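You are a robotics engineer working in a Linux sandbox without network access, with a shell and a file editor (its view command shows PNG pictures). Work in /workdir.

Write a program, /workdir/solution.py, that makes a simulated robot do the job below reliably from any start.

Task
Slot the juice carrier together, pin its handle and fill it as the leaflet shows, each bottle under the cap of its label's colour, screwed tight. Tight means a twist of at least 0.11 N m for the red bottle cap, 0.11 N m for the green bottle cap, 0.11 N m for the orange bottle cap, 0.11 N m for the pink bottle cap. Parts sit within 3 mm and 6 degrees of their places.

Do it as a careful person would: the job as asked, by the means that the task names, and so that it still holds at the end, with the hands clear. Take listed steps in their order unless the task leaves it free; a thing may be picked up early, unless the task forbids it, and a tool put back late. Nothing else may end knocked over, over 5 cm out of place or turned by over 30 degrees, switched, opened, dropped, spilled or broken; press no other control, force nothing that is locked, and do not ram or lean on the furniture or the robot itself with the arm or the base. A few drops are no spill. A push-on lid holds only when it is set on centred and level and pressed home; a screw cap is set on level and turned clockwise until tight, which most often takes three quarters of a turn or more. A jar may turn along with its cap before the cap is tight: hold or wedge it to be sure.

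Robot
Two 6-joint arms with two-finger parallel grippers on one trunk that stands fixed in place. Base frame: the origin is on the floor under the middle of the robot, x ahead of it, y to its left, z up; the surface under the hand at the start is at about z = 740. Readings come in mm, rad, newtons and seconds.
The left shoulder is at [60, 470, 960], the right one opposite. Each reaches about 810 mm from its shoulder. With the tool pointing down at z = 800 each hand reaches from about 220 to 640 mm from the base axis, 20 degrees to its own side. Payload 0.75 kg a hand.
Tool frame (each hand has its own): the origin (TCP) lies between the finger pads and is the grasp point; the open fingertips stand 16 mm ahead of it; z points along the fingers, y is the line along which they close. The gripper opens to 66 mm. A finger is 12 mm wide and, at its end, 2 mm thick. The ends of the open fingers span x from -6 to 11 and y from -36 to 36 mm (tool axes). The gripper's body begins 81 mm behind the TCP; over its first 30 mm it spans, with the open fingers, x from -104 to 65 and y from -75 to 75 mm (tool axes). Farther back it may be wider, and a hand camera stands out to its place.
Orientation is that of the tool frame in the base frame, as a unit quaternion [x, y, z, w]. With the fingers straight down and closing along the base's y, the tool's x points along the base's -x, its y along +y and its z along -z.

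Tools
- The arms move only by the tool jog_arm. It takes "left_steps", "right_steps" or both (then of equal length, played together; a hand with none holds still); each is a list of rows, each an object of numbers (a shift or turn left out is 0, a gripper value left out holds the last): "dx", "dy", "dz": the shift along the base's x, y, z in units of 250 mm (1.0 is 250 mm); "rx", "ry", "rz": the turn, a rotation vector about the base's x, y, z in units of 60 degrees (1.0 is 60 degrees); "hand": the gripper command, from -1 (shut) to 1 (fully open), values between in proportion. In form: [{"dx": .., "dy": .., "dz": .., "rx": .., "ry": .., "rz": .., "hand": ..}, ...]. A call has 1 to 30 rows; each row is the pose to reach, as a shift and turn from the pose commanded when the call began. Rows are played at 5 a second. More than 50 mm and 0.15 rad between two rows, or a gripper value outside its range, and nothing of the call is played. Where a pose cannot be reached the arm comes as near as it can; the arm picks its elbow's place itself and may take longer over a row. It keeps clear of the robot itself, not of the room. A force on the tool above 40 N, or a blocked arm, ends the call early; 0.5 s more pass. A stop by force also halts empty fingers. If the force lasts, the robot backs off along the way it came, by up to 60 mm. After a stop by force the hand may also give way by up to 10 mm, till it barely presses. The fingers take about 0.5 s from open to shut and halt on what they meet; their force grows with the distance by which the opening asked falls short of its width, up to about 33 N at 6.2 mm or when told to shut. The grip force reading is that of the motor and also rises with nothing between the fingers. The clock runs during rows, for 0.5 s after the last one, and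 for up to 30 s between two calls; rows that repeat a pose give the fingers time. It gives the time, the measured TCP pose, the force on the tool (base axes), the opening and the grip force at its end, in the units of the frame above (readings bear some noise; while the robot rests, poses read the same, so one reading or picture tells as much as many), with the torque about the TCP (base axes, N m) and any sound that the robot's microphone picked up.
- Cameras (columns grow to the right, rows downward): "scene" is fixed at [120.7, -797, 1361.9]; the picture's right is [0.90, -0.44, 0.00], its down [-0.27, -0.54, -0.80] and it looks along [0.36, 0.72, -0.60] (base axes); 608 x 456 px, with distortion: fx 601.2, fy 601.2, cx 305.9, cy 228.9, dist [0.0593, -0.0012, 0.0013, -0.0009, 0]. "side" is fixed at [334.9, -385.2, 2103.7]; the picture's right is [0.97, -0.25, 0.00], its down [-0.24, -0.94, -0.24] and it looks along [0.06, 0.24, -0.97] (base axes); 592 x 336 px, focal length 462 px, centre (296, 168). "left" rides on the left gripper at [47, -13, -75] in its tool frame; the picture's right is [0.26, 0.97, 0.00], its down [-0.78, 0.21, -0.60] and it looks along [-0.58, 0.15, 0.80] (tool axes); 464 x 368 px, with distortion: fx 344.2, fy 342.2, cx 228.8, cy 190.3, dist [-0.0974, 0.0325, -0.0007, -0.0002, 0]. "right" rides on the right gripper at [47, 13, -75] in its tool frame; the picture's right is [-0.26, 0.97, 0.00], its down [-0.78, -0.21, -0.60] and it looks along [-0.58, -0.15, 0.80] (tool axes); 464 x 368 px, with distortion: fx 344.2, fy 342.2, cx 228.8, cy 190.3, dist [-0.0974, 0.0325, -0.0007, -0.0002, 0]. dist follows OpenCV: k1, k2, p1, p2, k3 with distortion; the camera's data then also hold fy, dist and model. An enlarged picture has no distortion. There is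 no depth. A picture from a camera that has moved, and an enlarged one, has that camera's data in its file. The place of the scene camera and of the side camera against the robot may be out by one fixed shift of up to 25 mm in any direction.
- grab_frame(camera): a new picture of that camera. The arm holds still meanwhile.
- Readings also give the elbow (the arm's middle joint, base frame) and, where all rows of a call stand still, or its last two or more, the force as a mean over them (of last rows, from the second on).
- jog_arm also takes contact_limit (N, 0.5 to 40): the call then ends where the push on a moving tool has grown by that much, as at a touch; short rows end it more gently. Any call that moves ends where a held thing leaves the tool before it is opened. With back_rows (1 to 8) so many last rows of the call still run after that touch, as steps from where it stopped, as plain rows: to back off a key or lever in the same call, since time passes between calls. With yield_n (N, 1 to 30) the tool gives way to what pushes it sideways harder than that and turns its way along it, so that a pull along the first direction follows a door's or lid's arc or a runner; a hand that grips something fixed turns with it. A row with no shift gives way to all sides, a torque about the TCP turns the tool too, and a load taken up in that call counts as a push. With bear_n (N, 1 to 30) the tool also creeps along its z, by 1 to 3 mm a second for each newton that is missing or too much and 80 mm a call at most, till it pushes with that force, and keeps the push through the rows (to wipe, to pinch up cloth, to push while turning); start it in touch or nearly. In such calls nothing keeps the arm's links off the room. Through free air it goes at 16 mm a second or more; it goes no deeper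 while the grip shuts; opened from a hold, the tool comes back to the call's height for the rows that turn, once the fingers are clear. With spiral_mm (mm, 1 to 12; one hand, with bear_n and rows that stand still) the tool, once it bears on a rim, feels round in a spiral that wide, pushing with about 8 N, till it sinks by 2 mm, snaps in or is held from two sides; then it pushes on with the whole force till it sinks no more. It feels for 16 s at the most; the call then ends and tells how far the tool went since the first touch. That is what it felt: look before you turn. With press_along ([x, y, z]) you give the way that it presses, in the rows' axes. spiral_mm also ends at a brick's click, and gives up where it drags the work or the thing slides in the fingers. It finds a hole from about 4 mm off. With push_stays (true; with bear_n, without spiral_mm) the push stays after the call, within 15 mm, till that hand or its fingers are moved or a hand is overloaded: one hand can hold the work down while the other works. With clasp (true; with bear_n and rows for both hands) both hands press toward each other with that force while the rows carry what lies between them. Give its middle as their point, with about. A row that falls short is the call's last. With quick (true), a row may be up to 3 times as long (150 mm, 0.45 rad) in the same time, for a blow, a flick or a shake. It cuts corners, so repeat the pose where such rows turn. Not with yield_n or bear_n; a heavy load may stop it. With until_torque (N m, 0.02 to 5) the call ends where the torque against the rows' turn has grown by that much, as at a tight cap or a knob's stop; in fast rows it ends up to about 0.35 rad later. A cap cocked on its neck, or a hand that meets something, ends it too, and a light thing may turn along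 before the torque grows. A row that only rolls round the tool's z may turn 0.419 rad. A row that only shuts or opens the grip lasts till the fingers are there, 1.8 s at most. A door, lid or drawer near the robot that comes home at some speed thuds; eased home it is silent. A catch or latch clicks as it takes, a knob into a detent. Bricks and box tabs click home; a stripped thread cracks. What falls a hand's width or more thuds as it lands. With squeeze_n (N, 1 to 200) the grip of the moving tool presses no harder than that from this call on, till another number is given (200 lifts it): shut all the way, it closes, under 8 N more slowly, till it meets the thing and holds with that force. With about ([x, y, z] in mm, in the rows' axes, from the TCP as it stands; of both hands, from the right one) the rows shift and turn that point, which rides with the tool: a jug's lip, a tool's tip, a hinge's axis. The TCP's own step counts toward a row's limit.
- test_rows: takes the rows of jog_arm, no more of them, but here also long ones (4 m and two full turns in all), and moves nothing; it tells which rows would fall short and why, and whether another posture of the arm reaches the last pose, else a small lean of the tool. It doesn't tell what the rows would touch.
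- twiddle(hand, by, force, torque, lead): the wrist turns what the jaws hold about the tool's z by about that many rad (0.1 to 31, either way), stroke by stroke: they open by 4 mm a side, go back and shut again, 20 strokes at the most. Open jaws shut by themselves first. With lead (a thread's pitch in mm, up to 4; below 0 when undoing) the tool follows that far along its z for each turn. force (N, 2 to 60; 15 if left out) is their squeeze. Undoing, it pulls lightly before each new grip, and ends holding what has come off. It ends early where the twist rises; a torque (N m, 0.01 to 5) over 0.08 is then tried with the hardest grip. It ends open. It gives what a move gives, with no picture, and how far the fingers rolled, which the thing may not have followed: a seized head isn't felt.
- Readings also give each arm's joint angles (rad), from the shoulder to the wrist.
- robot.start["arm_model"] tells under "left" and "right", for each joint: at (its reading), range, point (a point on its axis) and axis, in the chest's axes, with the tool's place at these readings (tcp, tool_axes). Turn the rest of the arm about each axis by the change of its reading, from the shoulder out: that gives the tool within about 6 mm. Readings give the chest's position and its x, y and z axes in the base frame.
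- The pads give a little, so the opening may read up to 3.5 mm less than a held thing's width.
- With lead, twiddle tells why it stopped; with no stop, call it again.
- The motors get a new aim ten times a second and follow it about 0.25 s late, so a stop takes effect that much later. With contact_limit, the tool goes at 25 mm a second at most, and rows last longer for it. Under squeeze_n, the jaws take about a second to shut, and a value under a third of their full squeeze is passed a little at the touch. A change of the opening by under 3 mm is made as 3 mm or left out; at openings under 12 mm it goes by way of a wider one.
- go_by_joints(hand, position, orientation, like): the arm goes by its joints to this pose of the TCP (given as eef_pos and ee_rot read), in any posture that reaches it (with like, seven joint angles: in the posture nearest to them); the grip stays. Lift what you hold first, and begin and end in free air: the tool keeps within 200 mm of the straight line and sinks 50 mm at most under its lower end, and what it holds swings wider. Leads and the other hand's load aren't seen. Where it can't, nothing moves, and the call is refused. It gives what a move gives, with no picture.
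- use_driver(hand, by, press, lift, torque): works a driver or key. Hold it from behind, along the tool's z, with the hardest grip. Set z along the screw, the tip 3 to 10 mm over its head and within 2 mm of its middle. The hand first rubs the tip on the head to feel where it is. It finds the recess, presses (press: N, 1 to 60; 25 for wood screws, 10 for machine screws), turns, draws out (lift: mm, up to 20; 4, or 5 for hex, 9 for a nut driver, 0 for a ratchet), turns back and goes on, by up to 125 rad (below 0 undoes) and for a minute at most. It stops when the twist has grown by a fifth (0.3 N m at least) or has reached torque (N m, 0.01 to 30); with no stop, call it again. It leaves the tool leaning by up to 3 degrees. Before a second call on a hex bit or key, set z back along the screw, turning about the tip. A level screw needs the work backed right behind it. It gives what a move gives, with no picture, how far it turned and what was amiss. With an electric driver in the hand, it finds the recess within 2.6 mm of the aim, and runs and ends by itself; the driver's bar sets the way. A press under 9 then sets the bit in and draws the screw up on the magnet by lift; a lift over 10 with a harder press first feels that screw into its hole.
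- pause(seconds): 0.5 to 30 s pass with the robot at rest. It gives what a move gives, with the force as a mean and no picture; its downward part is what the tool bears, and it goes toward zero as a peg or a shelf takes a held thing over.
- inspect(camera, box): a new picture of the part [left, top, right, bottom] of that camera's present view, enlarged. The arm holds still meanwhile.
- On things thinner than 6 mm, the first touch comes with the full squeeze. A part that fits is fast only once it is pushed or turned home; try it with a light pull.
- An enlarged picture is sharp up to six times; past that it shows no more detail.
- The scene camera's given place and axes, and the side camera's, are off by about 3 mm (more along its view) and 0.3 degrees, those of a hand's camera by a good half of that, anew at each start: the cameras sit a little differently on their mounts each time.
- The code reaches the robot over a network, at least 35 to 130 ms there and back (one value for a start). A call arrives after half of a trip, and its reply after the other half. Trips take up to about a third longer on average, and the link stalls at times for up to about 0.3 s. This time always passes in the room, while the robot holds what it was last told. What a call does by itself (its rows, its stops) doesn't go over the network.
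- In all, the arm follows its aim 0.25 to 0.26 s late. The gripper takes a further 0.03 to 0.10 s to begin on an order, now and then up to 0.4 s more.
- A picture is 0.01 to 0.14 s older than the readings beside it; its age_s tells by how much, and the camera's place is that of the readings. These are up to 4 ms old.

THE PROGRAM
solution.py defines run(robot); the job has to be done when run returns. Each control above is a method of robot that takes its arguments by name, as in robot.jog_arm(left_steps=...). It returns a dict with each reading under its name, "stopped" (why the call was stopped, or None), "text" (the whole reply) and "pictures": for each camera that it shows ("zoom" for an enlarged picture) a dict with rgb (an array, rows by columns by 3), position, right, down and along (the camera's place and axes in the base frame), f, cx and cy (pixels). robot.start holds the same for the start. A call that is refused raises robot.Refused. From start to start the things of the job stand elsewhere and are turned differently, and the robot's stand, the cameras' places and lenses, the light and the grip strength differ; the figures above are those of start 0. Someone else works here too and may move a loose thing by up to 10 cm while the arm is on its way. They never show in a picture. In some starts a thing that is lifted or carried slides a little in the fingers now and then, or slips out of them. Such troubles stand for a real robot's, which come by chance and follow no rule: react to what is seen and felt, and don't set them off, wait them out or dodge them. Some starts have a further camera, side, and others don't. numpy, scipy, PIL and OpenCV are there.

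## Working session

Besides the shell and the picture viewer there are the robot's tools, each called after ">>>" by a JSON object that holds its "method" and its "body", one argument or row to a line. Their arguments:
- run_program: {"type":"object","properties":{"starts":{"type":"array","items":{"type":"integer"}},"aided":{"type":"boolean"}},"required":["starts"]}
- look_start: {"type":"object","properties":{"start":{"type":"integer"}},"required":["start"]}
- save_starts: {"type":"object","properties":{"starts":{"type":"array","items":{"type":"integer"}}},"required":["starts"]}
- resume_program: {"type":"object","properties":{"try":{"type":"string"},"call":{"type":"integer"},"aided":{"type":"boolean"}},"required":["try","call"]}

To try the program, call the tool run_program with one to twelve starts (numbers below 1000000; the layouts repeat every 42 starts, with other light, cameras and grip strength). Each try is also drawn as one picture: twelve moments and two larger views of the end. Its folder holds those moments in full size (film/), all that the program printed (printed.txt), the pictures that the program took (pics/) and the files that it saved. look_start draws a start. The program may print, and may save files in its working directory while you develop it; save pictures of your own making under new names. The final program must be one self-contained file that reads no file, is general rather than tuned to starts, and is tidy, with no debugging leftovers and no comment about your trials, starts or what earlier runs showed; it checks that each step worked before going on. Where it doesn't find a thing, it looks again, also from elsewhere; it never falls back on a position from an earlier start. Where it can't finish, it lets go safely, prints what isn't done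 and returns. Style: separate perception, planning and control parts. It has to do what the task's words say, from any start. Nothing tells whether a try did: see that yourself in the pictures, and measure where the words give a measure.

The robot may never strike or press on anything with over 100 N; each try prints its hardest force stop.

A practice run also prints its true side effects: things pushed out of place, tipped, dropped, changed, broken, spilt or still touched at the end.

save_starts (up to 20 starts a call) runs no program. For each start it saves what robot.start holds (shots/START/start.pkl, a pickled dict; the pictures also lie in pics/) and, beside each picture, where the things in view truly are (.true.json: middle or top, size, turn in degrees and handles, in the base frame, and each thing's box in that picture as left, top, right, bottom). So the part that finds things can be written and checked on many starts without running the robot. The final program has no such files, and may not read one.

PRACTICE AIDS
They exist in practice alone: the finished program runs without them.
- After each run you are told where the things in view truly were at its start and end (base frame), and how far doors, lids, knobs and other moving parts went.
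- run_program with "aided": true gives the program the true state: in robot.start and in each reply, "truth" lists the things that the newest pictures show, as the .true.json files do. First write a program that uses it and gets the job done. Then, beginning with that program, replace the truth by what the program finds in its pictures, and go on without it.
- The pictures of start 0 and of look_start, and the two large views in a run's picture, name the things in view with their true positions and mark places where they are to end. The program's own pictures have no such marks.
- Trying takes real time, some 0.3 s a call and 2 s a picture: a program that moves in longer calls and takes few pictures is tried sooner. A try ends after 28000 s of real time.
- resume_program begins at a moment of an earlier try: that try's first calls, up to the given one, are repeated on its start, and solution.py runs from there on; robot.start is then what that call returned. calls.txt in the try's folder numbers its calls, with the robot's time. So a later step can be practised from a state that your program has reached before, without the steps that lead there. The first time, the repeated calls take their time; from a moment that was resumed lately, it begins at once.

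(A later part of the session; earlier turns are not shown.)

```bash
cd /workdir; cat src/a_geometry.py src/b_models.py
```

```text
"""Builds the juice carrier, pins its handle, fills it and screws the caps on.

Parts of this file: geometry, models, perception, planning, control, the job.
Lengths are in mm, angles in rad, forces in N.  A pose is a 4 x 4 matrix.
"""
import collections
import copy
import itertools

import cv2
import numpy as np
from scipy.spatial import ConvexHull
from scipy.spatial.transform import Rotation

# ======================================================================== geometry

X, Y, Z = np.eye(3)
DEG = np.pi / 180
TABLE = 740.0
SIDES = {'left': -1, 'right': 1}
OTHER = {'left': 'right', 'right': 'left'}


def unit(v):
    return v / (np.linalg.norm(v, axis=-1, keepdims=True) + 1e-12)


def wrap(angle, period=2 * np.pi):
    return (angle + period / 2) % period - period / 2


def rot(v):
    """Rotation matrix of a rotation vector."""
    return cv2.Rodrigues(np.asarray(v, float))[0]


def rotvec(R):
    return Rotation.from_matrix(R).as_rotvec()


def pose(R, p):
    T = np.eye(4)
    T[:3, :3], T[:3, 3] = R, p
    return T


def shift(*p):
    return pose(np.eye(3), np.ravel(p))


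def spin(v):
    return pose(rot(v), 0)


def flat(x, y, yaw=0.0, z=TABLE):
    return pose(rot(Z * yaw), [x, y, z])


def inv(T):
    return pose(T[:3, :3].T, -T[:3, :3].T @ T[:3, 3])


def apply(T, points):
    return np.asarray(points) @ T[:3, :3].T + T[:3, 3]


def twist(x):
    return pose(rot(x[3:]), x[:3])


def untwist(T):
    return np.r_[T[:3, 3], rotvec(T[:3, :3])]


def yaw_of(T):
    return np.arctan2(T[1, 0], T[0, 0])


def lean_of(T):
    return np.arccos(np.clip(T[2, 2], -1, 1))


def gap(A, B):
    return np.linalg.norm(A[:3, 3] - B[:3, 3])


def alike(A, B, mm, degrees):
    return gap(A, B) < mm and abs(yaw_of(inv(A) @ B)) < degrees * DEG


def between(A, B, t):
    R = rot(t * rotvec(B[:3, :3] @ A[:3, :3].T)) @ A[:3, :3]
    return pose(R, A[:3, 3] + t * (B[:3, 3] - A[:3, 3]))


DOWN = spin(Y * np.pi)


def pointing(azimuth, tilt, roll=0.0):
    """Tool turned from straight down so that it points out towards an azimuth."""
    return spin(Z * azimuth) @ spin(-Y * tilt) @ DOWN @ spin(Z * roll)


class Chain:
    """Kinematics and weight of one arm, from the joint angles as they are read.

    Its errors are the offsets of the six joints, a twist of its foot and a twist of its camera.
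    """

    UPPER = np.array([59.55, 0, 300])
    FORE = 300.0
    HAND = 199.8
    LOW = np.array([-1.9, -1.5, 0.5, -2.4, 0.28, -2.95])      # the range that plans keep to
    HIGH = np.array([1.9, 1.15, 2.8, 2.4, 2.1, 2.95])

    def __init__(self, side, errors=np.zeros(18)):
        self.sign = s = SIDES[side]
        self.offsets = errors[:6]
        self.foot = shift(60, -470 * s, 960) @ twist(errors[6:12])
        self.shoulder = self.foot[:3, 3]
        along = unit(np.array([-.5762, -.1531 * s, .8028]))
        down = unit(np.cross(along, [-.2564 * s, .9666, 0]))
        self.mount = pose(np.c_[np.cross(down, along), down, along], [47, 12.6 * s, -76.55]) @ twist(errors[12:])

    def links(self, q):
        """Points on the joint axes, the axes, and the tool's pose."""
        s, q = self.sign, q + self.offsets
        waist = self.foot[:3, :3] @ rot(Z * s * q[0])
        elbow = self.shoulder + waist @ rot(Y * q[1]) @ self.UPPER
        fore = waist @ rot(Y * (q[1] + q[2]))
        wrist = elbow + fore[:, 2] * self.FORE
        rolled = fore @ rot(Z * s * q[3])
        R = rolled @ rot(Y * q[4]) @ rot(Z * s * q[5])
        points = np.array([self.shoulder, self.shoulder, elbow, wrist, wrist, wrist])
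        axes = np.array([s * waist[:, 2], waist[:, 1], waist[:, 1], s * fore[:, 2], rolled[:, 1], s * R[:, 2]])
        return points, axes, pose(R, wrist + R[:, 2] * self.HAND)

    def tool(self, q):
        return self.links(q)[2]

    def jacobian(self, q, point=None):
        points, axes, T = self.links(q)
        return np.c_[np.cross(axes, (T[:3, 3] if point is None else point) - points), axes].T

    def weight(self, q):
        """Joint torques (N m) from the arm's own weight."""
        points, axes, T = self.links(q)
        shoulder, elbow, wrist = points[1:4]
        masses = [(1, .79, .3 * shoulder + .7 * elbow), (2, .32, .65 * elbow + .35 * wrist),
                  (3, .41, .15 * elbow + .85 * wrist), (4, .115, wrist + T[:3, 2] * 40),
                  (5, .7, wrist + T[:3, 2] * 110 - T[:3, 0] * 10)]
        levers = np.cross(axes, Z)
        return sum((np.arange(6) <= last) * mass * 9.81e-3 * ((centre - points) * levers).sum(1)
                   for last, mass, centre in masses)

    def solve(self, T):
        """Joint angles for one tool pose or an array of them; NaN beyond the arm's length."""
        s, a, b = self.sign, np.linalg.norm(self.UPPER), self.FORE
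        T = inv(self.foot) @ T
        x, y, z = np.moveaxis(T[..., :3, 3] - T[..., :3, 2] * self.HAND, -1, 0)
        azimuth, slope, d = np.arctan2(y, x), np.arctan2(np.hypot(x, y), z), np.sqrt(x * x + y * y + z * z)
        with np.errstate(invalid='ignore'):
            upper = slope - np.arccos((a * a + d * d - b * b) / (2 * a * d))
            fore = slope + np.arccos((b * b + d * d - a * a) / (2 * b * d))
        upper = upper - np.arctan2(self.UPPER[0], self.UPPER[2])
        ca, sa, cf, sf = (v[..., None] for v in (np.cos(azimuth), np.sin(azimuth), np.cos(fore), np.sin(fore)))
        outward, across = ca * T[..., 0, :3] + sa * T[..., 1, :3], ca * T[..., 1, :3] - sa * T[..., 0, :3]
        under, along = cf * outward - sf * T[..., 2, :3], sf * outward + cf * T[..., 2, :3]
        q = [s * azimuth, upper, fore - upper, s * np.arctan2(across[..., 2], under[..., 2]),
             np.arccos(along[..., 2].clip(-1, 1)), s * np.arctan2(along[..., 1], -along[..., 0])]
        return np.stack(q, -1) - self.offsets

    def strain(self, T):
        """Nought for a tool pose that is reached with ease, one at the end of the range, infinite beyond."""
        q = self.solve(T)
        room = np.nan_to_num(np.minimum(q - self.LOW, self.HIGH - q), nan=-1)
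        return np.where(room.min(-1) > 0, np.exp(-room / .2).sum(-1), np.inf)

    def joints_read(self, reply, side):
        """Joint angles from a reply, sharpened by its finer reading of the tool's pose."""
        q = np.array(reply[side + '_joint angles'])[[0, 1, 3, 4, 5, 6]]
        T = self.tool(q)
        R = Rotation.from_quat(reply[side + '_ee_rot']).as_matrix()
        miss = np.r_[reply[side + '_eef_pos'] - T[:3, 3], rotvec(R @ T[:3, :3].T)]
        trust = 1 / np.repeat([.12, .0015], 3)
        J = self.jacobian(q) * trust[:, None]
        return q + np.linalg.solve(J.T @ J + np.eye(6) / .00065 ** 2, J.T @ (miss * trust))

    def looking_at(self, target, azimuth, tilt, distance, roll=0.0):
        """Tool pose that brings a point into the part of the picture above the fingers."""
        T = pointing(azimuth, tilt, roll)
        sight = self.mount[:3, :3] @ unit(np.array([0, -.26, 1]))
        return shift(target - T[:3, :3] @ (self.mount[:3, 3] + distance * sight)) @ T


NOMINAL = {side: Chain(side) for side in SIDES}
from a_geometry import *
# ======================================================================== models


class Hull:
    """A convex solid: its corners, its planes and points along its edges."""

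    def __init__(self, corners, planes, points, growth=0.0):
        self.corners, self.planes, self.points, self.growth = corners, planes, points, growth
        self.centre = (corners.min(0) + corners.max(0)) / 2
        self.radius = np.linalg.norm(corners - self.centre, axis=1).max() + 2 * growth

    @staticmethod
    def round(corners, step=3.5):
        corners = np.array(corners, float)
        hull = ConvexHull(corners)
        planes = np.unique(hull.equations.round(5), axis=0)
        points = [corners[hull.vertices]]
        for i, (face, beside) in enumerate(zip(hull.simplices, hull.neighbors)):
            for k, j in enumerate(beside):
                if j > i and hull.equations[i, :3] @ hull.equations[j, :3] < .99:
                    a, b = corners[np.delete(face, k)]
                    points.append(np.linspace(a, b, int(np.linalg.norm(b - a) / step) + 2)[1:-1])
        return Hull(corners[hull.vertices], planes, np.vstack(points))

    def moved(self, T):
        normals = self.planes[:, :3] @ T[:3, :3].T
        planes = np.c_[normals, self.planes[:, 3] - normals @ T[:3, 3]]
        return Hull(apply(T, self.corners), planes, apply(T, self.points), self.growth)

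    def grown(self, by):
        return Hull(self.corners, self.planes - [0, 0, 0, by], self.points, self.growth + by)

    def distance(self, points):
        """Lower bound of the distance of points from the solid, negative inside."""
        return (points @ self.planes[:, :3].T + self.planes[:, 3]).max(-1)


def block(xs, ys, zs, step=3.5):
    return Hull.round(list(itertools.product(xs, ys, zs)), step)


def ring(radius, z, count=12):
    angle = np.arange(count) * 2 * np.pi / count
    return np.c_[radius * np.cos(angle), radius * np.sin(angle), np.full(count, z)]


def turned(profile, step=3.5):
    return Hull.round(np.vstack([ring(r, z) for r, z in profile]), step)


def rod(a, b, radius):
    along = unit(b - a)
    side = unit(np.cross(along, X if abs(along[0]) < .9 else Y))
    T = pose(np.c_[side, np.cross(along, side), along], a)
    ends = np.vstack([ring(radius, z, 6) for z in (0, np.linalg.norm(b - a))])
    return Hull.round(apply(T, ends), 20)


def edge(a, b, face, other=None, weight=1.0, step=3.0):
    """Marks along an edge: point, direction, normals of the two faces, weight."""
    a, b = np.array(a, float), np.array(b, float)
    length = np.linalg.norm(b - a)
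    margin = min(1.0, length / 3)
    count = max(1, round((length - 2 * margin) / step))
    along = (np.arange(count) + .5) / count * (length - 2 * margin) + margin
    rest = np.r_[unit(b - a), face, face if other is None else other, weight]
    return np.c_[a + along[:, None] * unit(b - a), np.tile(rest, (count, 1))]


def box_edges(xs, ys, zs, step=3.0, weight=1.0):
    spans, marks = (xs, ys, zs), []
    for axis, i, j in itertools.product(range(3), (0, 1), (0, 1)):
        u, v = (axis + 1) % 3, (axis + 2) % 3
        ends = np.zeros((2, 3))
        ends[:, axis], ends[:, u], ends[:, v] = spans[axis], spans[u][i], spans[v][j]
        marks.append(edge(*ends, np.eye(3)[u] * (2 * i - 1), np.eye(3)[v] * (2 * j - 1), weight, step))
    return marks


def moved_marks(marks, T):
    turned_vectors = (marks[:, 3:12].reshape(-1, 3) @ T[:3, :3].T).reshape(-1, 9)
    return np.c_[apply(T, marks[:, :3]), turned_vectors, marks[:, 12]]


class Shape:
    """What a thing looks like (marks on its edges) and what room it takes (hulls).

    The outline of a round part depends on where it is seen from, so such parts
    are kept as lathes: a pose and a profile of (radius, height) about its z.
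    """

    def __init__(self, marks, hulls, lathes=()):
        self.fixed = np.vstack([np.zeros((0, 13))] + list(marks))
        self.hulls, self.lathes = list(hulls), list(lathes)
        self.corners = np.vstack([h.corners for h in self.hulls])

    def plus(self, other, T):
        return Shape([self.fixed, moved_marks(other.fixed, T)],
                     self.hulls + [h.moved(T) for h in other.hulls],
                     self.lathes + [(T @ L, profile) for L, profile in other.lathes])

    def marks(self, eye):
        marks = [self.fixed]
        for T, profile in self.lathes:
            e = apply(inv(T), eye)
            for (r0, z0), (r1, z1) in zip(profile, profile[1:]):
                out, up = unit(np.array([z1 - z0, r0 - r1], float))
                cosine = (out * r0 - up * (e[2] - z0)) / (out * np.hypot(e[0], e[1]) + 1e-9)
                if abs(cosine) < 1 and z1 - z0 > 3:
                    for angle in np.arctan2(e[1], e[0]) + np.array([-1, 1]) * np.arccos(cosine):
                        radial = np.array([np.cos(angle), np.sin(angle), 0])
                        a, b = radial * r0 + Z * z0, radial * r1 + Z * z1
                        marks.append(moved_marks(edge(a, b, unit(e - a), step=2), T))
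        return np.vstack(marks)


def rim(radius, z, below, above, weight=1.0):
    """Marks round a circle; its two faces are given as (outward, upward) normals."""
    radial = ring(1, 0, int(radius * 2.5))
    return np.c_[radial * radius + Z * z, np.cross(Z, radial), radial * below[0] + Z * below[1],
                 radial * above[0] + Z * above[1], np.full(len(radial), weight)]


DECK = 16.0             # top of the carrier's floor
PITCH = 52.0            # between slots, and between notches
WALL = 50.0             # height of the cross and side boards
HANDLE_TOP = 138.0
FORK_X, FORK_Y, FORK_TOP = 84.0, 11.4, 44.0
PIN_Z, PIN_HEAD, PIN_SHAFT = 30.2, 20.0, 27.0
BOTTLE_TOP = 95.5
CAP_TOP = 15.0
RACK_TOP = 13.5
BOARDS, ROUND, LOOSE = ('cross', 'side', 'handle'), ('bottle', 'cap'), ('bottle', 'cap', 'pin')


def floor_shape():
    marks, hulls = [], [block((-102, 102), (-68, 68), (0, DECK))]
    for s in (-1, 1):
        marks += [edge([-94, s * 68, DECK], [94, s * 68, DECK], Z, s * Y),
                  edge([s * 102, -60, DECK], [s * 102, 60, DECK], Z, s * X)]
        for x in (-PITCH, 0, PITCH):
            marks += [edge([x + s * 3.2, -33, DECK - 1], [x + s * 3.2, 33, DECK - 1], unit(Z - s * X)),
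                      edge([x - 2.5, s * 35.25, DECK - 1], [x + 2.5, s * 35.25, DECK - 1], unit(Z - s * Y),
                           step=1.5)]
        for t in (-1, 1):
            xs, ys = sorted([s * 73, s * 95]), sorted([t * 3.35, t * FORK_Y])
            hulls.append(block(xs, ys, (DECK, FORK_TOP)))
            for (x, i), (y, j) in itertools.product(zip(xs, (-1, 1)), zip(ys, (-1, 1))):
                marks.append(edge([x, y, DECK], [x, y, FORK_TOP - 2], i * X, j * Y))
            x, y = s * FORK_X, t * FORK_Y
            marks += [edge([x - 9, y, FORK_TOP], [x + 9, y, FORK_TOP], Z, t * Y),
                      edge([x - 9, y, DECK], [x + 9, y, DECK], t * Y)]
            for k in (-3.25, 3.25):
                marks += [edge([x - 3, y, PIN_Z + k], [x + 3, y, PIN_Z + k], t * Y, step=1),
                          edge([x + k, y, PIN_Z - 3], [x + k, y, PIN_Z + 3], t * Y, step=1)]
    hulls[0] = block((-102, 102), (-68, 68), (0, DECK - 1))
    return Shape(marks, hulls)


def board_shape(outlines, solids):
    """A 6 mm board in its x-z plane; outlines run with the wood on their left."""
    marks = []
    for outline in outlines:
        corners = [np.array([x, 0.0, z]) for x, z in outline]
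        normals = [np.cross(Y, unit(b - a)) for a, b in zip(corners, corners[1:] + corners[:1])]
        for k, (a, b) in enumerate(zip(corners, corners[1:] + corners[:1])):
            marks += [edge(a + 3 * s * Y, b + 3 * s * Y, s * Y, normals[k]) for s in (-1, 1)]
            if normals[k] @ normals[k - 1] < .7:
                marks.append(edge(a - 3 * Y, a + 3 * Y, normals[k - 1], normals[k], step=1.5))
    return Shape(marks, [Hull.round([(x, y, z) for x, z in solid for y in (-3, 3)]) for solid in solids])


def notches(z, way):
    """Outline of the three notches in the edge at height z, cut upward (1) or downward (-1)."""
    cut = [(-5.25, 0), (-3.25, 4), (-3.25, 25), (3.25, 25), (3.25, 4), (5.25, 0)]
    return [(way * (centre + x), z + way * depth) for centre in (-PITCH, 0, PITCH) for x, depth in cut]


def rectangle(half, low, high):
    return [(-half, low), (half, low), (half, high), (-half, high)]


def cross_shape():
    outline = [(-63, 0), (-35, 0), (-35, -8), (35, -8), (35, 0), (63, 0), (63, WALL - 4), (61, WALL)]
    outline += notches(WALL, -1) + [(-61, WALL), (-63, WALL - 4)]
    return board_shape([outline], [rectangle(63, 0, WALL), rectangle(35, -8, 0)])


def side_shape():
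    return board_shape([[(-63, 0)] + notches(0, 1) + [(63, 0), (63, WALL), (-63, WALL)]],
                       [rectangle(63, 0, WALL)])


def handle_shape():
    top = [(96, 0), (96, WALL), (38, HANDLE_TOP), (-38, HANDLE_TOP), (-96, WALL), (-96, 0)]
    window = rectangle(40, HANDLE_TOP - 38, HANDLE_TOP - 16)[::-1]
    return board_shape([notches(0, 1) + top, window], [top])


def pin_shape():
    """Origin in the middle of the head, shaft along x."""
    T = spin(Y * np.pi / 2)
    half, tip = np.array([PIN_HEAD / 2, 8, 8]), PIN_HEAD / 2 + PIN_SHAFT
    profile = [(3, PIN_HEAD / 2), (3, tip - 1.5)]
    marks = box_edges(*[(-h, h) for h in half - .4], 2) + [moved_marks(rim(2.6, tip - .5, (1, 0), (0, 1)), T)]
    return Shape(marks, [block(*[(-h, h) for h in half - .4]), turned(profile + [(2, tip)]).moved(T)], [(T, profile)])


def bottle_shape():
    body, neck = [(19, 0), (19, 66), (13, 80)], [(13, 80), (13, BOTTLE_TOP - 2)]
    marks = [rim(19, 1, (1, 0), (1, 0), .5), rim(13, 80, (1, 0), (1, 0)),
             rim(11.5, BOTTLE_TOP, (.7, .7), (0, 1), .5)]
    return Shape(marks, [turned(body), turned(neck + [(11.5, BOTTLE_TOP)])],
                 [(np.eye(4), body), (np.eye(4), neck)])


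def cap_shape():
    profile = [(15, 0), (15, CAP_TOP - 1)]
    return Shape([rim(15, 0, (1, 0), (1, 0)), rim(14.5, CAP_TOP - .5, (1, 0), (0, 1))],
                 [turned(profile + [(14, CAP_TOP)])], [(np.eye(4), profile)])


def rack_shape():
    return Shape(box_edges((-102.5, 102.5), (-101.5, 101.5), (0, RACK_TOP), 6, .3),
                 [block((-103, 103), (-102, 102), (0, RACK_TOP), 8)])


def leaflet_shape():
    """A sheet that leans back on its stand; origin under the middle of its lower edge."""
    corners = apply(spin(Y * 30 * DEG), [[0, -210, 0], [0, 210, 0], [0, 210, 297], [0, -210, 297]]) + 2 * Z
    face = rot(Y * 30 * DEG) @ -X
    marks = [edge(a, b, face, -face, step=8) for a, b in zip(corners, np.roll(corners, 1, 0))]
    return Shape(marks, [Hull.round(np.vstack([corners, corners[2:] * [1, 1, 0]]), 20)])


def stand_shape():
    """The room round its own plate and the feet of its arms that the robot keeps its hands out of."""
    feet = [turned([(110, 0), (110, 200)], 25).moved(shift(60, y, 0)) for y in (-470, 470)]
    return Shape([], [block((-100, 184), (-600, 600), (-50, 102), 25)] + feet)


SHAPES = {'floor': floor_shape(), 'cross': cross_shape(), 'side': side_shape(), 'handle': handle_shape(),
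          'pin': pin_shape(), 'bottle': bottle_shape(), 'cap': cap_shape(), 'rack': rack_shape(),
          'leaflet': leaflet_shape(), 'stranger': Shape([], [turned([(25, 0), (25, 90)], 8)]),
          'stand': stand_shape()}

# Where the boards stand in the rack.
RACK_PLACES = [(kind, shift(0, 34 * k - 85, RACK_TOP if kind == 'cross' else 4.7))
               for k, kind in enumerate(['cross'] * 3 + ['side'] * 2 + ['handle'])]

# Where the parts belong, in the frame of the floor, whose label is on its -y face.
CROSS_PLACES = [flat(x, 0, np.pi / 2, DECK) for x in (-PITCH, 0, PITCH)]
SIDE_PLACES = [flat(0, y, 0, DECK) for y in (-PITCH, PITCH)]
HANDLE_PLACE = flat(0, 0, 0, DECK)
BOARD_PLACES = list(zip((kind for kind, _ in RACK_PLACES), CROSS_PLACES + SIDE_PLACES + [HANDLE_PLACE]))
PIN_PLACES = [flat(x, -FORK_Y - PIN_HEAD / 2, np.pi / 2, PIN_Z) for x in (-FORK_X, FORK_X)]
CELLS = {colour: flat(x * PITCH / 2, y * PITCH / 2, -y * np.pi / 2, DECK)
         for colour, x, y in (('orange', -1, 1), ('pink', 1, 1), ('red', -1, -1), ('green', 1, -1))}

SHAPES['carrier'] = SHAPES['floor']
for _kind, _place in BOARD_PLACES + [('pin', T) for T in PIN_PLACES] + [('bottle', T) for T in CELLS.values()]:
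    SHAPES['carrier'] = SHAPES['carrier'].plus(SHAPES[_kind], _place)

# Sections of a finger in the tool's frame: z, least and greatest x, inner and outer face.
FINGER_SECTIONS = [(16, -4, 8, 0, 2), (0, -9, 13, 0, 9.5), (-30, -19.5, 23, 4, 23), (-48, -27, 30, 6.5, 27.5),
                   (-74, -27, 30, 7.5, 27.5)]
FINGERS = [Hull.round([(x, s * y, z) for z, *rest in FINGER_SECTIONS for x in rest[:2] for y in rest[2:]])
           for s in (-1, 1)]
PALM = [Hull.round([*itertools.product((-17, 23), (-76, 76), (-99, -74)), *itertools.product([-36], (-22, 22), (-99, -86))], 5),
        block((-115, -58), (-26, 26), (-137, -96), 6),
        block((-58, 24), (-28, 28), (-230, -99), 10), block((24, 66), (-36, 36), (-95, -68), 6)]


def fingers(width):
    return [finger.moved(shift(0, s * width / 2, 0)) for s, finger in zip((-1, 1), FINGERS)]


def gripper(width):
    return fingers(width) + [hull.grown(2) for hull in PALM]


def arm_solids(chain, q, width):
    (shoulder, _, elbow, wrist, *_), _, T = chain.links(q)
    links = [rod(shoulder - 130 * Z, shoulder + 30 * Z, 85), rod(shoulder, elbow, 55), rod(elbow, wrist, 42)]
    return links + [hull.moved(T) for hull in fingers(width) + PALM]


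class Thing:
    """A thing of the job, or an obstacle, with its pose as last seen."""

    def __init__(self, kind, T, colour=None, shape=None):
        self.kind, self.T, self.colour = kind, T, colour
        self.shape = shape or SHAPES[kind]
        self.loose = kind in LOOSE
        self.home = T               # where it was last taken from
        self.bound_for = None       # its pose against the carrier, once it is on its way there

    def __repr__(self):
        return f'{self.colour} {self.kind}' if self.colour else self.kind

    def hulls(self, T=None):
        """Its solids, where it is or at another pose."""
        return [h.moved(self.T if T is None else T) for h in self.shape.hulls]

    def points(self, T=None):
        """Points along its edges, where it is or at another pose."""
        return apply(self.T if T is None else T, np.vstack([h.points for h in self.shape.hulls])[::5])
```

```bash
cd /workdir; cat src/c_vision.py
```

```text
from b_models import *
# ======================================================================== perception: pictures


def spread(mm, degrees):
    """Expected error of a pose, per axis of a twist."""
    return np.r_[np.broadcast_to(mm, 3), np.broadcast_to(degrees, 3) * DEG]


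def hidden(points, eye, hulls):
    """Which points have a solid between them and the eye."""
    out = np.zeros(len(points), bool)
    sights = eye - points
    lengths = np.linalg.norm(sights, axis=1)
    for hull in hulls:
        offset = hull.centre - points
        along = np.clip((offset * sights).sum(1) / lengths, 0, lengths)
        near = np.flatnonzero(~out & ((offset ** 2).sum(1) - along ** 2 < hull.radius ** 2))
        if len(near):
            depth = -(points[near] @ hull.planes[:, :3].T + hull.planes[:, 3] + .2)
            rate = sights[near] @ hull.planes[:, :3].T
            t = depth / np.where(np.abs(rate) < 1e-9, 1e-9, rate)
            entering = rate <= -1e-9
            out[near] = np.where(entering, t, 0).max(1).clip(0) < np.where(entering, 1, t).min(1).clip(None, 1)
    return out


# Colours after white balance: range of hue (degrees), of saturation, and of value against the table's.
COLOURS = [('red', (-7, 9), (.2, 1), (.1, 9)), ('pink', (-40, -8), (.2, 1), (.3, 9)),
           ('orange', (20, 34), (.56, 1), (.4, 9)), ('orange', (17, 29), (.3, 1), (1.06, 9)),
           ('green', (50, 135), (.2, 1), (.2, 9)), ('brown', (13, 26), (.2, .6), (.15, 1.1)),
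           ('wood', (27, 42), (.18, .54), (.2, 9)), ('plain', (-999, 999), (-1, .16), (.55, 9)),
           ('vivid', (-999, 999), (.3, 1), (.25, 9))]


class View:
    """One picture, the pose of its camera, and the solids of the robot in front of it."""

    def __init__(self, picture, camera, joints=None):
        self.camera, self.joints, self.white, self.posture = camera, joints, None, {}
        self.rgb = np.ascontiguousarray(picture['rgb'][..., :3])
        self.size = np.array(self.rgb.shape[1::-1])
        self.f = np.array([picture['f'], picture.get('fy') or picture['f']])
        self.c = np.array([picture['cx'], picture['cy']]) - .5
        self.dist = np.zeros(5) if picture.get('dist') is None else np.array(picture['dist'], float)
        U, _, V = np.linalg.svd(np.c_[picture['right'], picture['down'], picture['along']])
        self.given = self.T = pose(U @ V, picture['position'])
        self.blockers = []
        self.doubt = spread(.3, .1)
        self.image = cv2.GaussianBlur(np.log(self.rgb.astype(np.float32) + 20), (0, 0), .6)
        self._directions, self._hsv, self._colours = None, None, {}

    def project(self, points):
        """Pixels of points given in the camera's frame."""
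        u = points[..., :2] / np.maximum(points[..., 2:], 1e-3)
        k1, k2, p1, p2, k3 = self.dist
        x, y = u[..., :1].clip(-2, 2), u[..., 1:].clip(-2, 2)
        r = np.minimum(x * x + y * y, 1.5)
        skew = np.concatenate([2 * p1 * x * y + p2 * (r + 2 * x * x), p1 * (r + 2 * y * y) + 2 * p2 * x * y], -1)
        return (u * (1 + r * (k1 + r * (k2 + r * k3))) + skew) * self.f + self.c

    def pixels(self, points):
        return self.project(apply(inv(self.T), points))

    def inside(self, pixels, border=3):
        return ((pixels > border) & (pixels < self.size - 1 - border)).all(-1)

    def scale(self, point):
        """Pixels per mm at a point."""
        return self.f[0] / max(apply(inv(self.T), point)[2], 20)

    def sees(self, points, others=()):
        local = apply(inv(self.T), points)
        ok = self.inside(self.project(local)) & (local[:, 2] > 5)
        ok[ok] = ~hidden(points[ok], self.T[:3, 3], list(others) + self.blockers)
        return ok

    def marks(self, shape, T, others=()):
        """The marks of a shape, in its own frame, that the picture should show."""
        eye = apply(inv(T), self.T[:3, 3])
        marks = shape.marks(eye)
        sight = unit(eye - marks[:, :3])
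        marks = marks[np.maximum((sight * marks[:, 6:9]).sum(1), (sight * marks[:, 9:12]).sum(1)) > 0]
        marks = marks[~hidden(marks[:, :3], eye, shape.hulls)]
        return marks[self.sees(apply(T, marks[:, :3]), others)]

    def normals(self, marks, T):
        """Pixels of marks and the picture's directions across them; T leads into the camera's frame."""
        points = apply(T, marks[:, :3])
        pixels = self.project(points)
        along = unit(self.project(points + .1 * marks[:, 3:6] @ T[:3, :3].T) - pixels)
        return pixels, along[:, ::-1] * [-1, 1]

    def edges_near(self, pixels, normals, radius):
        """Offsets and trust of the four strongest edges across each mark."""
        t = np.arange(-radius - 1, radius + 1.01, .5)
        profile = 0
        for aside in (-1.5, 0, 1.5):
            grid = (pixels + aside * normals[:, ::-1] * [-1, 1])[:, None] + t[:, None] * normals[:, None]
            profile = profile + cv2.remap(self.image, grid.astype(np.float32), None, cv2.INTER_LINEAR,
                                          borderMode=cv2.BORDER_REPLICATE) / 3
        change = profile[:, 2:] - profile[:, :-2]
        grey = change.mean(2)
        g = np.sqrt(grey ** 2 + 4 * ((change - grey[..., None]) ** 2).mean(2))
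        before, here, after = g[:, :-2], g[:, 1:-1], g[:, 2:]
        peak = (here > before) & (here >= after)
        offset = np.where(peak, t[2:-2] + .25 * (before - after) / np.minimum(before - 2 * here + after, -1e-9), 0)
        best = np.argsort(-here * peak, 1)[:, :4]
        strength = np.take_along_axis(here * peak, best, 1)
        trust = strength ** 2 / (strength ** 2 + .04 ** 2) * np.sqrt(strength / (strength[:, :1] + 1e-6))
        return np.take_along_axis(offset, best, 1), trust

    def blocked(self):
        """Mask of the pixels that the robot covers."""
        mask = np.zeros(self.rgb.shape[:2], np.uint8)
        for hull in self.blockers:
            points = apply(inv(self.T), hull.points)
            points = points[(points[:, 2] > 5) & (np.abs(points[:, :2]).max(1) < 4 * points[:, 2])]
            if len(points) > 2:
                outline = cv2.convexHull(self.project(points).clip(-9999, 9999).astype(np.int32))
                cv2.fillConvexPoly(mask, outline, 1)
        return cv2.dilate(mask, np.ones((11, 11))) > 0

    def balance(self):
        """The colour of the grey table in this picture."""
        if self.white is None:
            high, low = self.rgb.max(2), self.rgb.min(2)
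            grey = (high - low < .25 * high) & (high > .6 * np.percentile(high, 80))
            self.white = np.median(self.rgb[grey], 0) if grey.any() else np.full(3, 128)
        return self.white

    def colour(self, name):
        """How well each pixel has a colour, from 0 to 1."""
        if self._hsv is None:
            rgb = cv2.GaussianBlur(self.rgb.astype(np.float32), (0, 0), .8) / self.balance()
            hue, saturation, value = cv2.split(cv2.cvtColor(np.float32(rgb), cv2.COLOR_RGB2HSV))
            self._hsv = wrap(hue - 90, 360) + 90, saturation * value / (value + .1), value
        if name not in self._colours:
            fits = [[(np.minimum(channel - low, high - channel) / soft + .5).clip(0, 1)
                     for channel, (low, high), soft in zip(self._hsv, ranges, (4, .08, .15))]
                    for colour, *ranges in COLOURS if colour == name]
            self._colours[name] = np.min(fits, 1).max(0)
        return self._colours[name]

    def directions(self, blur):
        """For eight directions, how near each pixel is to an edge that faces that way."""
        if self._directions is None:
            gx, gy = (cv2.Sobel(self.image, cv2.CV_32F, dx, 1 - dx, scale=1 / 8) for dx in (1, 0))

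            def product(a, b):
                return 4 * (a * b).mean(2) - 3 * a.mean(2) * b.mean(2)

            xx, yy, xy = product(gx, gx), product(gy, gy), product(gx, gy)
            cosine, sine = np.array([xx - yy, 2 * xy]) / (xx + yy + .03 ** 2)
            self._directions = [np.float32(np.maximum(cosine * np.cos(a) + sine * np.sin(a), 0) ** 2)
                                for a in np.arange(8) * np.pi / 4]
        blocked, kernel = self.blocked(), np.ones((2 * int(blur / 2) + 1,) * 2)
        maps = np.array([cv2.GaussianBlur(cv2.dilate(m, kernel), (0, 0), blur) for m in self._directions])
        maps -= maps[:, ~blocked].mean() if not blocked.all() else 0
        maps[:, blocked] = 0
        return maps


def sample(image, pixels, layer=None):
    """Values of a map at pixels, nought outside it."""
    height, width = image.shape[-2:]
    x, y = np.moveaxis(np.rint(pixels.clip(-1, 9999)).astype(int), -1, 0)
    inside = (x >= 0) & (y >= 0) & (x < width) & (y < height)
    index = (y.clip(0, height - 1), x.clip(0, width - 1))
    return inside * image[index if layer is None else (layer,) + index]


def seek(views, shape, T, axes, others=(), pivot=np.zeros(3)):
    """The pose whose edges the pictures bear out best; axes holds the values to try per axis of a twist."""
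    offsets = np.array(list(itertools.product(*[np.atleast_1d(a) for a in axes])), float)
    turns = Rotation.from_rotvec(offsets[:, 3:]).as_matrix()
    step = max([np.diff(a).min() for a in axes[:3] if np.size(a) > 1] + [1.0])
    score = np.zeros(len(offsets))
    for view in views:
        marks = view.marks(shape, T, others)
        if len(marks) < 8:
            continue
        marks = marks[::len(marks) // 150 + 1]
        into = inv(view.T) @ T
        normals = view.normals(marks, into)[1]
        layers = np.rint(np.arctan2(normals[:, 1], normals[:, 0]) / (np.pi / 8)).astype(int) % 8
        maps = view.directions(np.clip(.5 * step * view.scale(T[:3, 3]), 1, 8))
        for rows in np.array_split(np.arange(len(offsets)), len(offsets) // 2000 + 1):
            points = (marks[:, :3] - pivot) @ turns[rows].transpose(0, 2, 1) + offsets[rows, None, :3] + pivot
            score[rows] += sample(maps, view.project(apply(into, points)), layers) @ marks[:, 12]
    return T @ shift(pivot) @ twist(offsets[score.argmax()]) @ shift(-pivot)


def steps(reach, step):
    count = int(np.ceil(reach / step))
    return np.arange(-count, count + 1) * step


class Fit:
    """One shape to be fitted: its pose, how far that may be out, and how well it then matches."""

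    def __init__(self, shape, T, doubt, seen_by=None):
        self.shape, self.T, self.doubt, self.seen_by = shape, T, doubt, seen_by
        self.match, self.count, self.covariance = 0.0, 0, np.diag(doubt ** 2)


def align(views, fits, others=(), reach=3.0):
    """Moves shapes and cameras, each within its doubt, till the edges match; reach is in mm."""
    doubts = np.concatenate([item.doubt for item in fits + views])
    starts = [item.T for item in fits + views]
    x = np.zeros(len(doubts))
    for share in (1, .6, .35, .2, .1):
        solids = [[h.moved(fit.T) for h in fit.shape.hulls] for fit in fits]
        pairs = []
        for (i, fit), (j, view) in itertools.product(enumerate(fits), enumerate(views, len(fits))):
            if fit.seen_by is None or view in fit.seen_by:
                rest = [h for k, hulls in enumerate(solids) if k != i for h in hulls]
                marks = view.marks(fit.shape, fit.T, rest + list(others))
                if len(marks):
                    pixels, normals = view.normals(marks, inv(view.T) @ fit.T)
                    scale = view.scale(apply(fit.T, marks[:, :3].mean(0)))
                    radius = np.ceil(np.clip(reach * share * scale, max(2, .5 * scale), 30))
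                    pairs.append((i, j, marks, pixels, normals, radius, scale,
                                  *view.edges_near(pixels, normals, radius)))
        for _ in range(3):
            H, b = np.eye(len(x)), -x
            matched = np.zeros((len(fits), 2))
            for i, j, marks, pixels, normals, radius, scale, offsets, trust in pairs:
                fit, view = fits[i], views[j - len(fits)]
                T = inv(view.T) @ fit.T
                points = apply(T, marks[:, :3])
                misses = offsets - ((view.project(points) - pixels) * normals).sum(1, keepdims=True)
                belief = trust * np.exp(-.5 * (misses / (radius / 3)) ** 2)
                belief /= belief.sum(1, keepdims=True) + .1
                weight = belief.sum(1)
                miss = (belief * misses).sum(1) / (weight + 1e-9)
                matched[i] += (weight > .5) @ marks[:, 12], marks[:, 12].sum()
                weight = weight * marks[:, 12] / (1.2 ** 2 + (.5 * scale) ** 2)
                g = normals * view.f
                g = np.c_[g, -(g * points[:, :2]).sum(1) / points[:, 2]] / points[:, 2:]
                own = g @ T[:3, :3]
                index = np.r_[6 * i:6 * i + 6, 6 * j:6 * j + 6]
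                J = np.c_[own, np.cross(marks[:, :3], own), -g, -np.cross(points, g)] * doubts[index]
                H[np.ix_(index, index)] += J.T @ (J * weight[:, None])
                b[index] += J.T @ (weight * miss)
            x = x + np.linalg.solve(H, b)
            for item, start, change in zip(fits + views, starts, (x * doubts).reshape(-1, 6)):
                item.T = start @ twist(change)
    covariance = np.linalg.inv(H) * np.outer(doubts, doubts)
    for i, fit in enumerate(fits):
        fit.count = matched[i, 1]
        fit.match = matched[i, 0] / max(fit.count, 10)
        fit.covariance = covariance[6 * i:6 * i + 6, 6 * i:6 * i + 6]
    for view, start in zip(views, starts[len(fits):]):
        view.T = start


class Calibration:
    """Errors of the arms and true places of the cameras, found from sightings of the carrier."""

    ARM_DOUBT = np.r_[.02, .008, .008, .045, .03, .045, spread([5, 5, 3], [.3, .3, .01]), spread(1.3, .2)]
    FIXED_DOUBT = spread(15, .35)

    def __init__(self):
        self.forget()

    def forget(self):
        self.errors = {side: np.zeros(18) for side in SIDES}
        self.chains = dict(NOMINAL)
        self.places, self.sightings = [], []

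    def camera_pose(self, camera, given, joints):
        """Where a camera truly is: a fixed one from its given pose, a hand's from the arm's joints."""
        if camera not in SIDES:
            return given @ twist(self.errors.setdefault(camera, np.zeros(6)))
        return self.chains[camera].tool(joints) @ self.chains[camera].mount

    def count(self, camera):
        return sum(sighting[0] == camera for sighting in self.sightings)

    def add(self, view, fit):
        """Notes a free fit of the carrier, which stands at the last of the places."""
        noise = spread(.35, .12) if view.camera in SIDES else spread(.2, .05)
        root = np.linalg.cholesky(np.linalg.inv(fit.covariance + np.diag(noise ** 2))).T
        self.sightings.append((view.camera, view.given, view.joints, len(self.places) - 1, inv(view.T) @ fit.T, root))

    def solve(self, rounds=4):
        """Robust least squares; returns how far each sighting is from agreeing, in sigmas."""
        cameras = list(self.errors)
        starts = dict(zip(cameras, np.cumsum([0] + [len(self.errors[c]) for c in cameras])))
        prior = np.concatenate([self.ARM_DOUBT if c in SIDES else self.FIXED_DOUBT for c in cameras])
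        size = len(prior) + 3 * len(self.places)
        for _ in range(rounds):
            H, b, misses = np.eye(size) * 1e-5, np.zeros(size), []
            H[:len(prior), :len(prior)] += np.diag(prior ** -2)
            b[:len(prior)] = -np.concatenate([self.errors[c] for c in cameras]) / prior ** 2
            for camera, given, joints, place, seen, root in self.sightings:
                C, P = self.camera_pose(camera, given, joints), flat(*self.places[place])
                motions = motions_of(C, P[:3, 3])
                if camera in SIDES:
                    chain = self.chains[camera]
                    motions = np.vstack([chain.jacobian(joints, P[:3, 3]).T, motions_of(chain.foot, P[:3, 3]), motions])
                J = np.zeros((size, 6))
                J[starts[camera]:][:len(motions)] = motions
                J[len(prior) + 3 * place:][:3] = -np.eye(6)[[0, 1, 5]]
                J = root @ (J.reshape(-1, 3) @ P[:3, :3]).reshape(size, 6).T
                miss = root @ untwist(inv(P) @ C @ seen)
                misses.append(np.linalg.norm(miss) / 6 ** .5)
                weight = 1 / (1 + (misses[-1] / 3) ** 2)
                H += weight * J.T @ J
                b -= weight * J.T @ miss
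            change = np.linalg.solve(H, b)
            for c in cameras:
                self.errors[c] = self.errors[c] + change[starts[c]:][:len(self.errors[c])]
            self.chains.update({side: Chain(side, self.errors[side]) for side in SIDES})
            self.places = list(self.places + change[len(prior):].reshape(-1, 3))
        return np.array(misses)


def motions_of(frame, point):
    """How a point and its axes move under each of the six twists of a frame that carries it."""
    axes = frame[:3, :3].T
    return np.block([[axes, 0 * axes], [np.cross(axes, point - frame[:3, 3]), axes]])
```

```bash
cd /workdir; cat src/d_find.py
```

```text
from c_vision import *
# ======================================================================== perception: finding things

WORK_AREA = ((170, 820), (-600, 420))
# The least share of its edges that a thing has to show.
MATCH = {'floor': .72, 'cross': .65, 'side': .65, 'handle': .65, 'pin': .55, 'bottle': .5, 'cap': .5}


def grid(xs, ys, step, yaws=(0,)):
    """Places (x, y, yaw) all over a rectangle."""
    axes = [np.arange(low, high + .01, step) for low, high in (xs, ys)]
    return np.stack(np.meshgrid(*axes, yaws, indexing='ij'), -1).reshape(-1, 3)


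def around(T, reach):
    return [(centre - reach, centre + reach) for centre in T[:2, 3]]


def mirrored(*points):
    return [(x * s, y * t, z) for x, y, z in points for s in (1, -1) for t in (1, -1)]


def both_sides(*points):
    return [(x, y * s, z) for x, y, z in points for s in (1, -1)]


def template(kind, colour=None):
    """Patches of (colour, weight, points) that tell a thing; round things face the camera with their x."""
    return {
        'floor': [('brown', 1, [(26, 0, DECK)] + mirrored((88, 54, DECK), (26, 54, DECK), (66, 25, DECK))),
                  ('brown', -1, mirrored((118, 30, DECK), (70, 86, DECK), (20, 86, DECK)))],
        'rack': [('red', .6, [(0, 34, 45)] + [(x, y, 52) for x in (-50, 0, 50) for y in (17, 51)]),
                 ('wood', .2, [(x, y, 60) for x in (-26, 26) for y in (-85, -51, -17)]),
                 ('wood', .2, [(x, 85, z) for x, z in ((-50, 80), (50, 80), (0, 90), (0, 135))]),
                 ('red', -.5, [(x, y, 50) for x in (-85, 85) for y in (17, 51)])],
        'bottle': [(colour, 1, [(16, 0, 72), (19, 0, 63), (19, 0, 10)] + both_sides((10, 11, 72), (13, 13, 62))),
                   (colour, -.5, both_sides((0, 28, 30), (0, 28, 65)) + [(32, 0, 0)]),
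                   ('vivid', -.7, [(0, 0, BOTTLE_TOP), (13, 0, 89)])],
        'cap': [(colour, 1, [(0, 0, CAP_TOP)] + mirrored((8, 8, CAP_TOP)) + [(15, 0, 6)]),
                (colour, -1.3, both_sides((0, 23, 8), (18, 18, 0), (-17, 17, CAP_TOP)) + [(-24, 0, CAP_TOP)])],
        'pin': [('red', 1, [(0, 0, 8)] + mirrored((3, 3, 10))),
                ('red', -1.3, both_sides((0, 18, 8), (14, 14, 0), (-14, 14, 16)) + [(-20, 0, 16)])],
        'shaft': [('wood', 1, [(x, 0, 8) for x in (24, 16, 20, 28, 32, 35)]),
                  ('wood', -1, both_sides((20, 8, 8), (30, 8, 8)))],
        'stranger': [('vivid', 1, [(0, 0, z) for z in (50, 10, 30, 70, 85)]),
                     ('vivid', -.3, both_sides((0, 32, 30), (0, 34, 70)))],
    }[kind]


def patch_points(places, points, eye=None):
    """Points of a patch at each of many places; given an eye, the patch faces it."""
    x, y, yaw = places.T[:, :, None]
    if eye is not None:
        yaw = np.arctan2(eye[1] - y, eye[0] - x)
    u, v, z = np.array(points, float).T
    return np.stack(np.broadcast_arrays(x + u * np.cos(yaw) - v * np.sin(yaw),
                                        y + u * np.sin(yaw) + v * np.cos(yaw), TABLE + z), -1)


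def votes(views, places, patches, others=(), facing=False, sceptic=.7):
    """How well the colours at each place bear a template out, over the views that show the place."""
    def colours(view, rows, colour, points):
        points = patch_points(places[rows], points, view.T[:3, 3] if facing else None)
        return sample(view.colour(colour), view.pixels(points)).mean(1)

    everywhere, (colour, _, points) = np.arange(len(places)), patches[0]
    hints = sum(colours(view, everywhere, colour, points[:1]) for view in views)
    rows = np.flatnonzero(hints > min(1.2, .2 * len(views)))
    total, count = np.zeros(len(places)), np.full(len(places), sceptic)
    for view in views:
        first = patch_points(places[rows], points[:1], view.T[:3, 3] if facing else None)[:, 0]
        seen = rows[view.sees(first, others)]
        total[seen] += sum(weight * colours(view, seen, name, patch) for name, weight, patch in patches)
        count[seen] += 1
    return total / count


def peaks(places, scores, least, apart, most):
    """The best places that lie apart from each other, with their scores."""
    found, scores = [], scores.copy()
    while len(found) < most and len(scores) and scores.max() > least:
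        best = scores.argmax()
        found.append((places[best], scores[best]))
        scores[np.linalg.norm(places[:, :2] - places[best, :2], axis=1) < apart] = -1
    return found


def solids(things, but=()):
    return [hull for thing in things if thing not in but for hull in thing.hulls()]


def refine(views, thing, others, reach=4.0):
    """Fits a thing that stands on the table to the edges near it; returns how well it matches."""
    turns = 0 if thing.kind in ROUND else reach * 1.5
    fit = Fit(thing.shape, thing.T, spread([reach, reach, .5], [0, 0, turns]))
    align(views, [fit], others, reach)
    thing.T = fit.T
    return fit.match


def best_fitting(views, candidates, others, least):
    """Refines each candidate and gives the one that matches best, or None."""
    matches = [refine(views, thing, others) for thing in candidates]
    return candidates[np.argmax(matches)] if matches and max(matches) > least else None


def nearest_views(views, point, others, count=8):
    """The views that show a point, the sharpest first."""
    return sorted((v for v in views if v.sees(point[None], others)[0]), key=lambda v: -v.scale(point))[:count]


def find_floor(views, area=WORK_AREA, yaws=np.arange(12) * 15 * DEG):
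    """Rough pose of the floor by its colour, up to half a turn, or None."""
    places = grid(*area, 10, yaws)
    found = peaks(places, votes(views, places, template('floor'), sceptic=.2), .25, 100, 1)
    return flat(*found[0][0]) if found else None


def label_side(views, T, others):
    """Positive where the floor's bright label is on its -y face, negative where it is on the other."""
    total, count = 0.0, 1.0
    middle = [(x, -68.3, z) for x in np.arange(-24, 37, 4) for z in (5.5, 8, 10.5)]
    ends = [(x * s, -68.3, z) for x in (52, 62, 72, 82) for s in (-1, 1) for z in (5.5, 8, 10.5)]
    for way, face in ((1, T), (-1, T @ spin(Z * np.pi))):
        for view in views:
            centre = apply(face, middle).mean(0)
            height = -face[:3, 1] @ unit(view.T[:3, 3] - centre) * view.scale(centre) * DECK
            patches = [p[view.sees(p, others)] for p in (apply(face, middle), apply(face, ends))]
            if height > 4 and min(map(len, patches)) > 10:
                label, wood = (np.median(sample(view.image[..., 1], view.pixels(p))) for p in patches)
                weight = min(height / 10, 1)
                total, count = total + weight * way * np.clip((label - wood) / .2 - 1, -1, 1), count + weight
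    return total / count


def find_rack(views, others):
    """The rack and its boards in their order, or None."""
    loaded = SHAPES['rack']
    for kind, place in RACK_PLACES:
        loaded = loaded.plus(SHAPES[kind], place)
    places = grid(*WORK_AREA, 12, np.arange(24) * 15 * DEG)
    candidates = []
    for place, _ in peaks(places, votes(views, places, template('rack'), others), .25, 40, 3):
        views = nearest_views(views, np.r_[place[:2], TABLE + 60], others)
        T = seek(views, loaded, flat(*place), [steps(20, 4), steps(20, 4), 0, 0, 0, steps(.2, .04)], others)
        candidates.append(Thing('rack', T, shape=loaded))
    rack = best_fitting(views, candidates, others, .7)
    return rack and [Thing('rack', rack.T)] + [Thing(kind, rack.T @ place) for kind, place in RACK_PLACES]


def find_leaflet(views, others):
    shape, candidates = SHAPES['leaflet'], []
    for y in (-200, -60, 80, 220):
        T = seek(views, shape, flat(690, y), [steps(150, 10), steps(80, 10), 0, 0, 0, steps(.15, .05)], others)
        T = seek(views, shape, T, [steps(12, 3), steps(12, 3), 0, 0, 0, steps(.04, .02)], others)
        candidates.append(Thing('leaflet', T))
    return best_fitting(views, candidates, others, .6)


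def find_table(views, things):
    """The x of the table's front edge and the y of its left edge; where unseen, as far as things stand."""
    corners = np.vstack([apply(thing.T, thing.shape.corners) for thing in things if thing.kind != 'leaflet'])
    (front, _, _), (_, left, _), (x, y, _) = corners.min(0), corners.max(0), np.median(corners, 0)
    edges, others = [], solids(things)
    for axis, places in enumerate([grid((front - 200, front), (y, y), 4),
                                   grid((x, x), (left, left + 200), 4, [-np.pi / 2])]):
        bands = [patch_points(places, [(u, v, 0) for v in np.arange(-200, 201, 40)]) for u in (10, -10)]
        total, count = 0, 1.0
        for view in views:
            seen = np.all([view.sees(band.reshape(-1, 3), others).reshape(band.shape[:2]) for band in bands], 0)
            inner, outer = (sample(view.colour('plain'), view.pixels(band)) for band in bands)
            total, count = total + (seen * (inner - outer)).sum(1), count + seen.sum(1)
        score = np.convolve(total / count, np.ones(5) / 5, 'same')
        edges.append(places[score.argmax(), axis] if score.max() > .25 else (front, left)[axis])
    return edges


def find_pin(views, place, others):
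    """The pin whose head lies at a place, turned the way that its shaft shows."""
    places = np.c_[np.tile(place[:2], (72, 1)), np.arange(72) * 5 * DEG]
    shaft = votes(views, places, template('shaft'), others)
    candidates = []
    for yaw in places[shaft.argmax(), 2] + np.arange(4) * np.pi / 2:
        T = flat(*place[:2], yaw, TABLE + 8)
        T = seek(views, SHAPES['pin'], T, [steps(4.5, 1.5), steps(4.5, 1.5), 0, 0, 0, steps(.3, .05)], others)
        candidates.append(Thing('pin', T))
    return best_fitting(views, candidates, others, 0)


def find_loose(views, kind, colour, others, area=WORK_AREA):
    """The likeliest bottle, cap or pin that stands on the table within an area, and how sure it is."""
    places = grid(*area, 4)
    scores = votes(views, places, template(kind, colour), others, True)
    likely = np.flatnonzero(scores > .25)
    for hull in others:
        scores[likely[hull.distance(np.c_[places[likely, :2], np.full(len(likely), TABLE + 8)]) < 7]] = 0
    best = None, 0.0
    for place, score in peaks(places, scores, .25, 25, 3):
        near = nearest_views(views, np.r_[place[:2], TABLE + (70 if kind == 'bottle' else 12)], others, 6)
        thing = find_pin(near, place, others) if kind == 'pin' else Thing(kind, flat(*place), colour)
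        sure = score * refine(near, thing, others) if thing and near else 0
        if sure > best[1]:
            best = thing, sure
    return best


def colour_at(views, thing, T, others, sceptic=.01):
    """How well the colours at a place bear a loose thing out."""
    return votes(views, np.r_[T[:2, 3], 0][None], template(thing.kind, thing.colour), others, True, sceptic)[0]


def locate(views, thing, others, reaches=(4.5, 16)):
    """Fits a thing near where it was last seen, seeking farther only while it matches badly."""
    leans = 1.2 if thing.kind in BOARDS or thing.kind in ROUND and not thing.loose else .3
    doubt = spread([3, 3, 1.2], [leans, leans if thing.kind in ROUND else .3, 0 if thing.kind in ROUND else 2])
    best = None
    for reach in reaches:
        T = thing.T
        for span in [span for span in (reach, 16, 4.5) if span <= reach][reach in (16, 4.5):]:
            step, turn = max(span / 14, min(span / 3, 3)), 0 if thing.kind in ROUND else min(span / 100, .7)
            turns = steps(turn, step / 90) if reach > 5 else 0
            T = seek(views, thing.shape, T, [steps(span, step), steps(span, step), 0, 0, 0, turns], others)
        fit = Fit(thing.shape, T, doubt)
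        align(views, [fit], others, 3)
        if best is None or fit.match > best.match + .04:
            best = fit
        if best.match > MATCH[thing.kind] + .15:
            break
    return best


def find_strangers(views, things):
    """Other upright things, which only have to be kept clear of."""
    places, others = grid(*WORK_AREA, 6), solids(things)
    points = np.c_[places[:, :2], np.full(len(places), TABLE + 12)]
    places = places[np.min([hull.distance(points) for hull in others], 0) > 30]
    scores = votes(views, places, template('stranger'), others, facing=True, sceptic=1.2)
    return [Thing('stranger', flat(*place)) for place, _ in peaks(places, scores, .62, 55, 8)]
```

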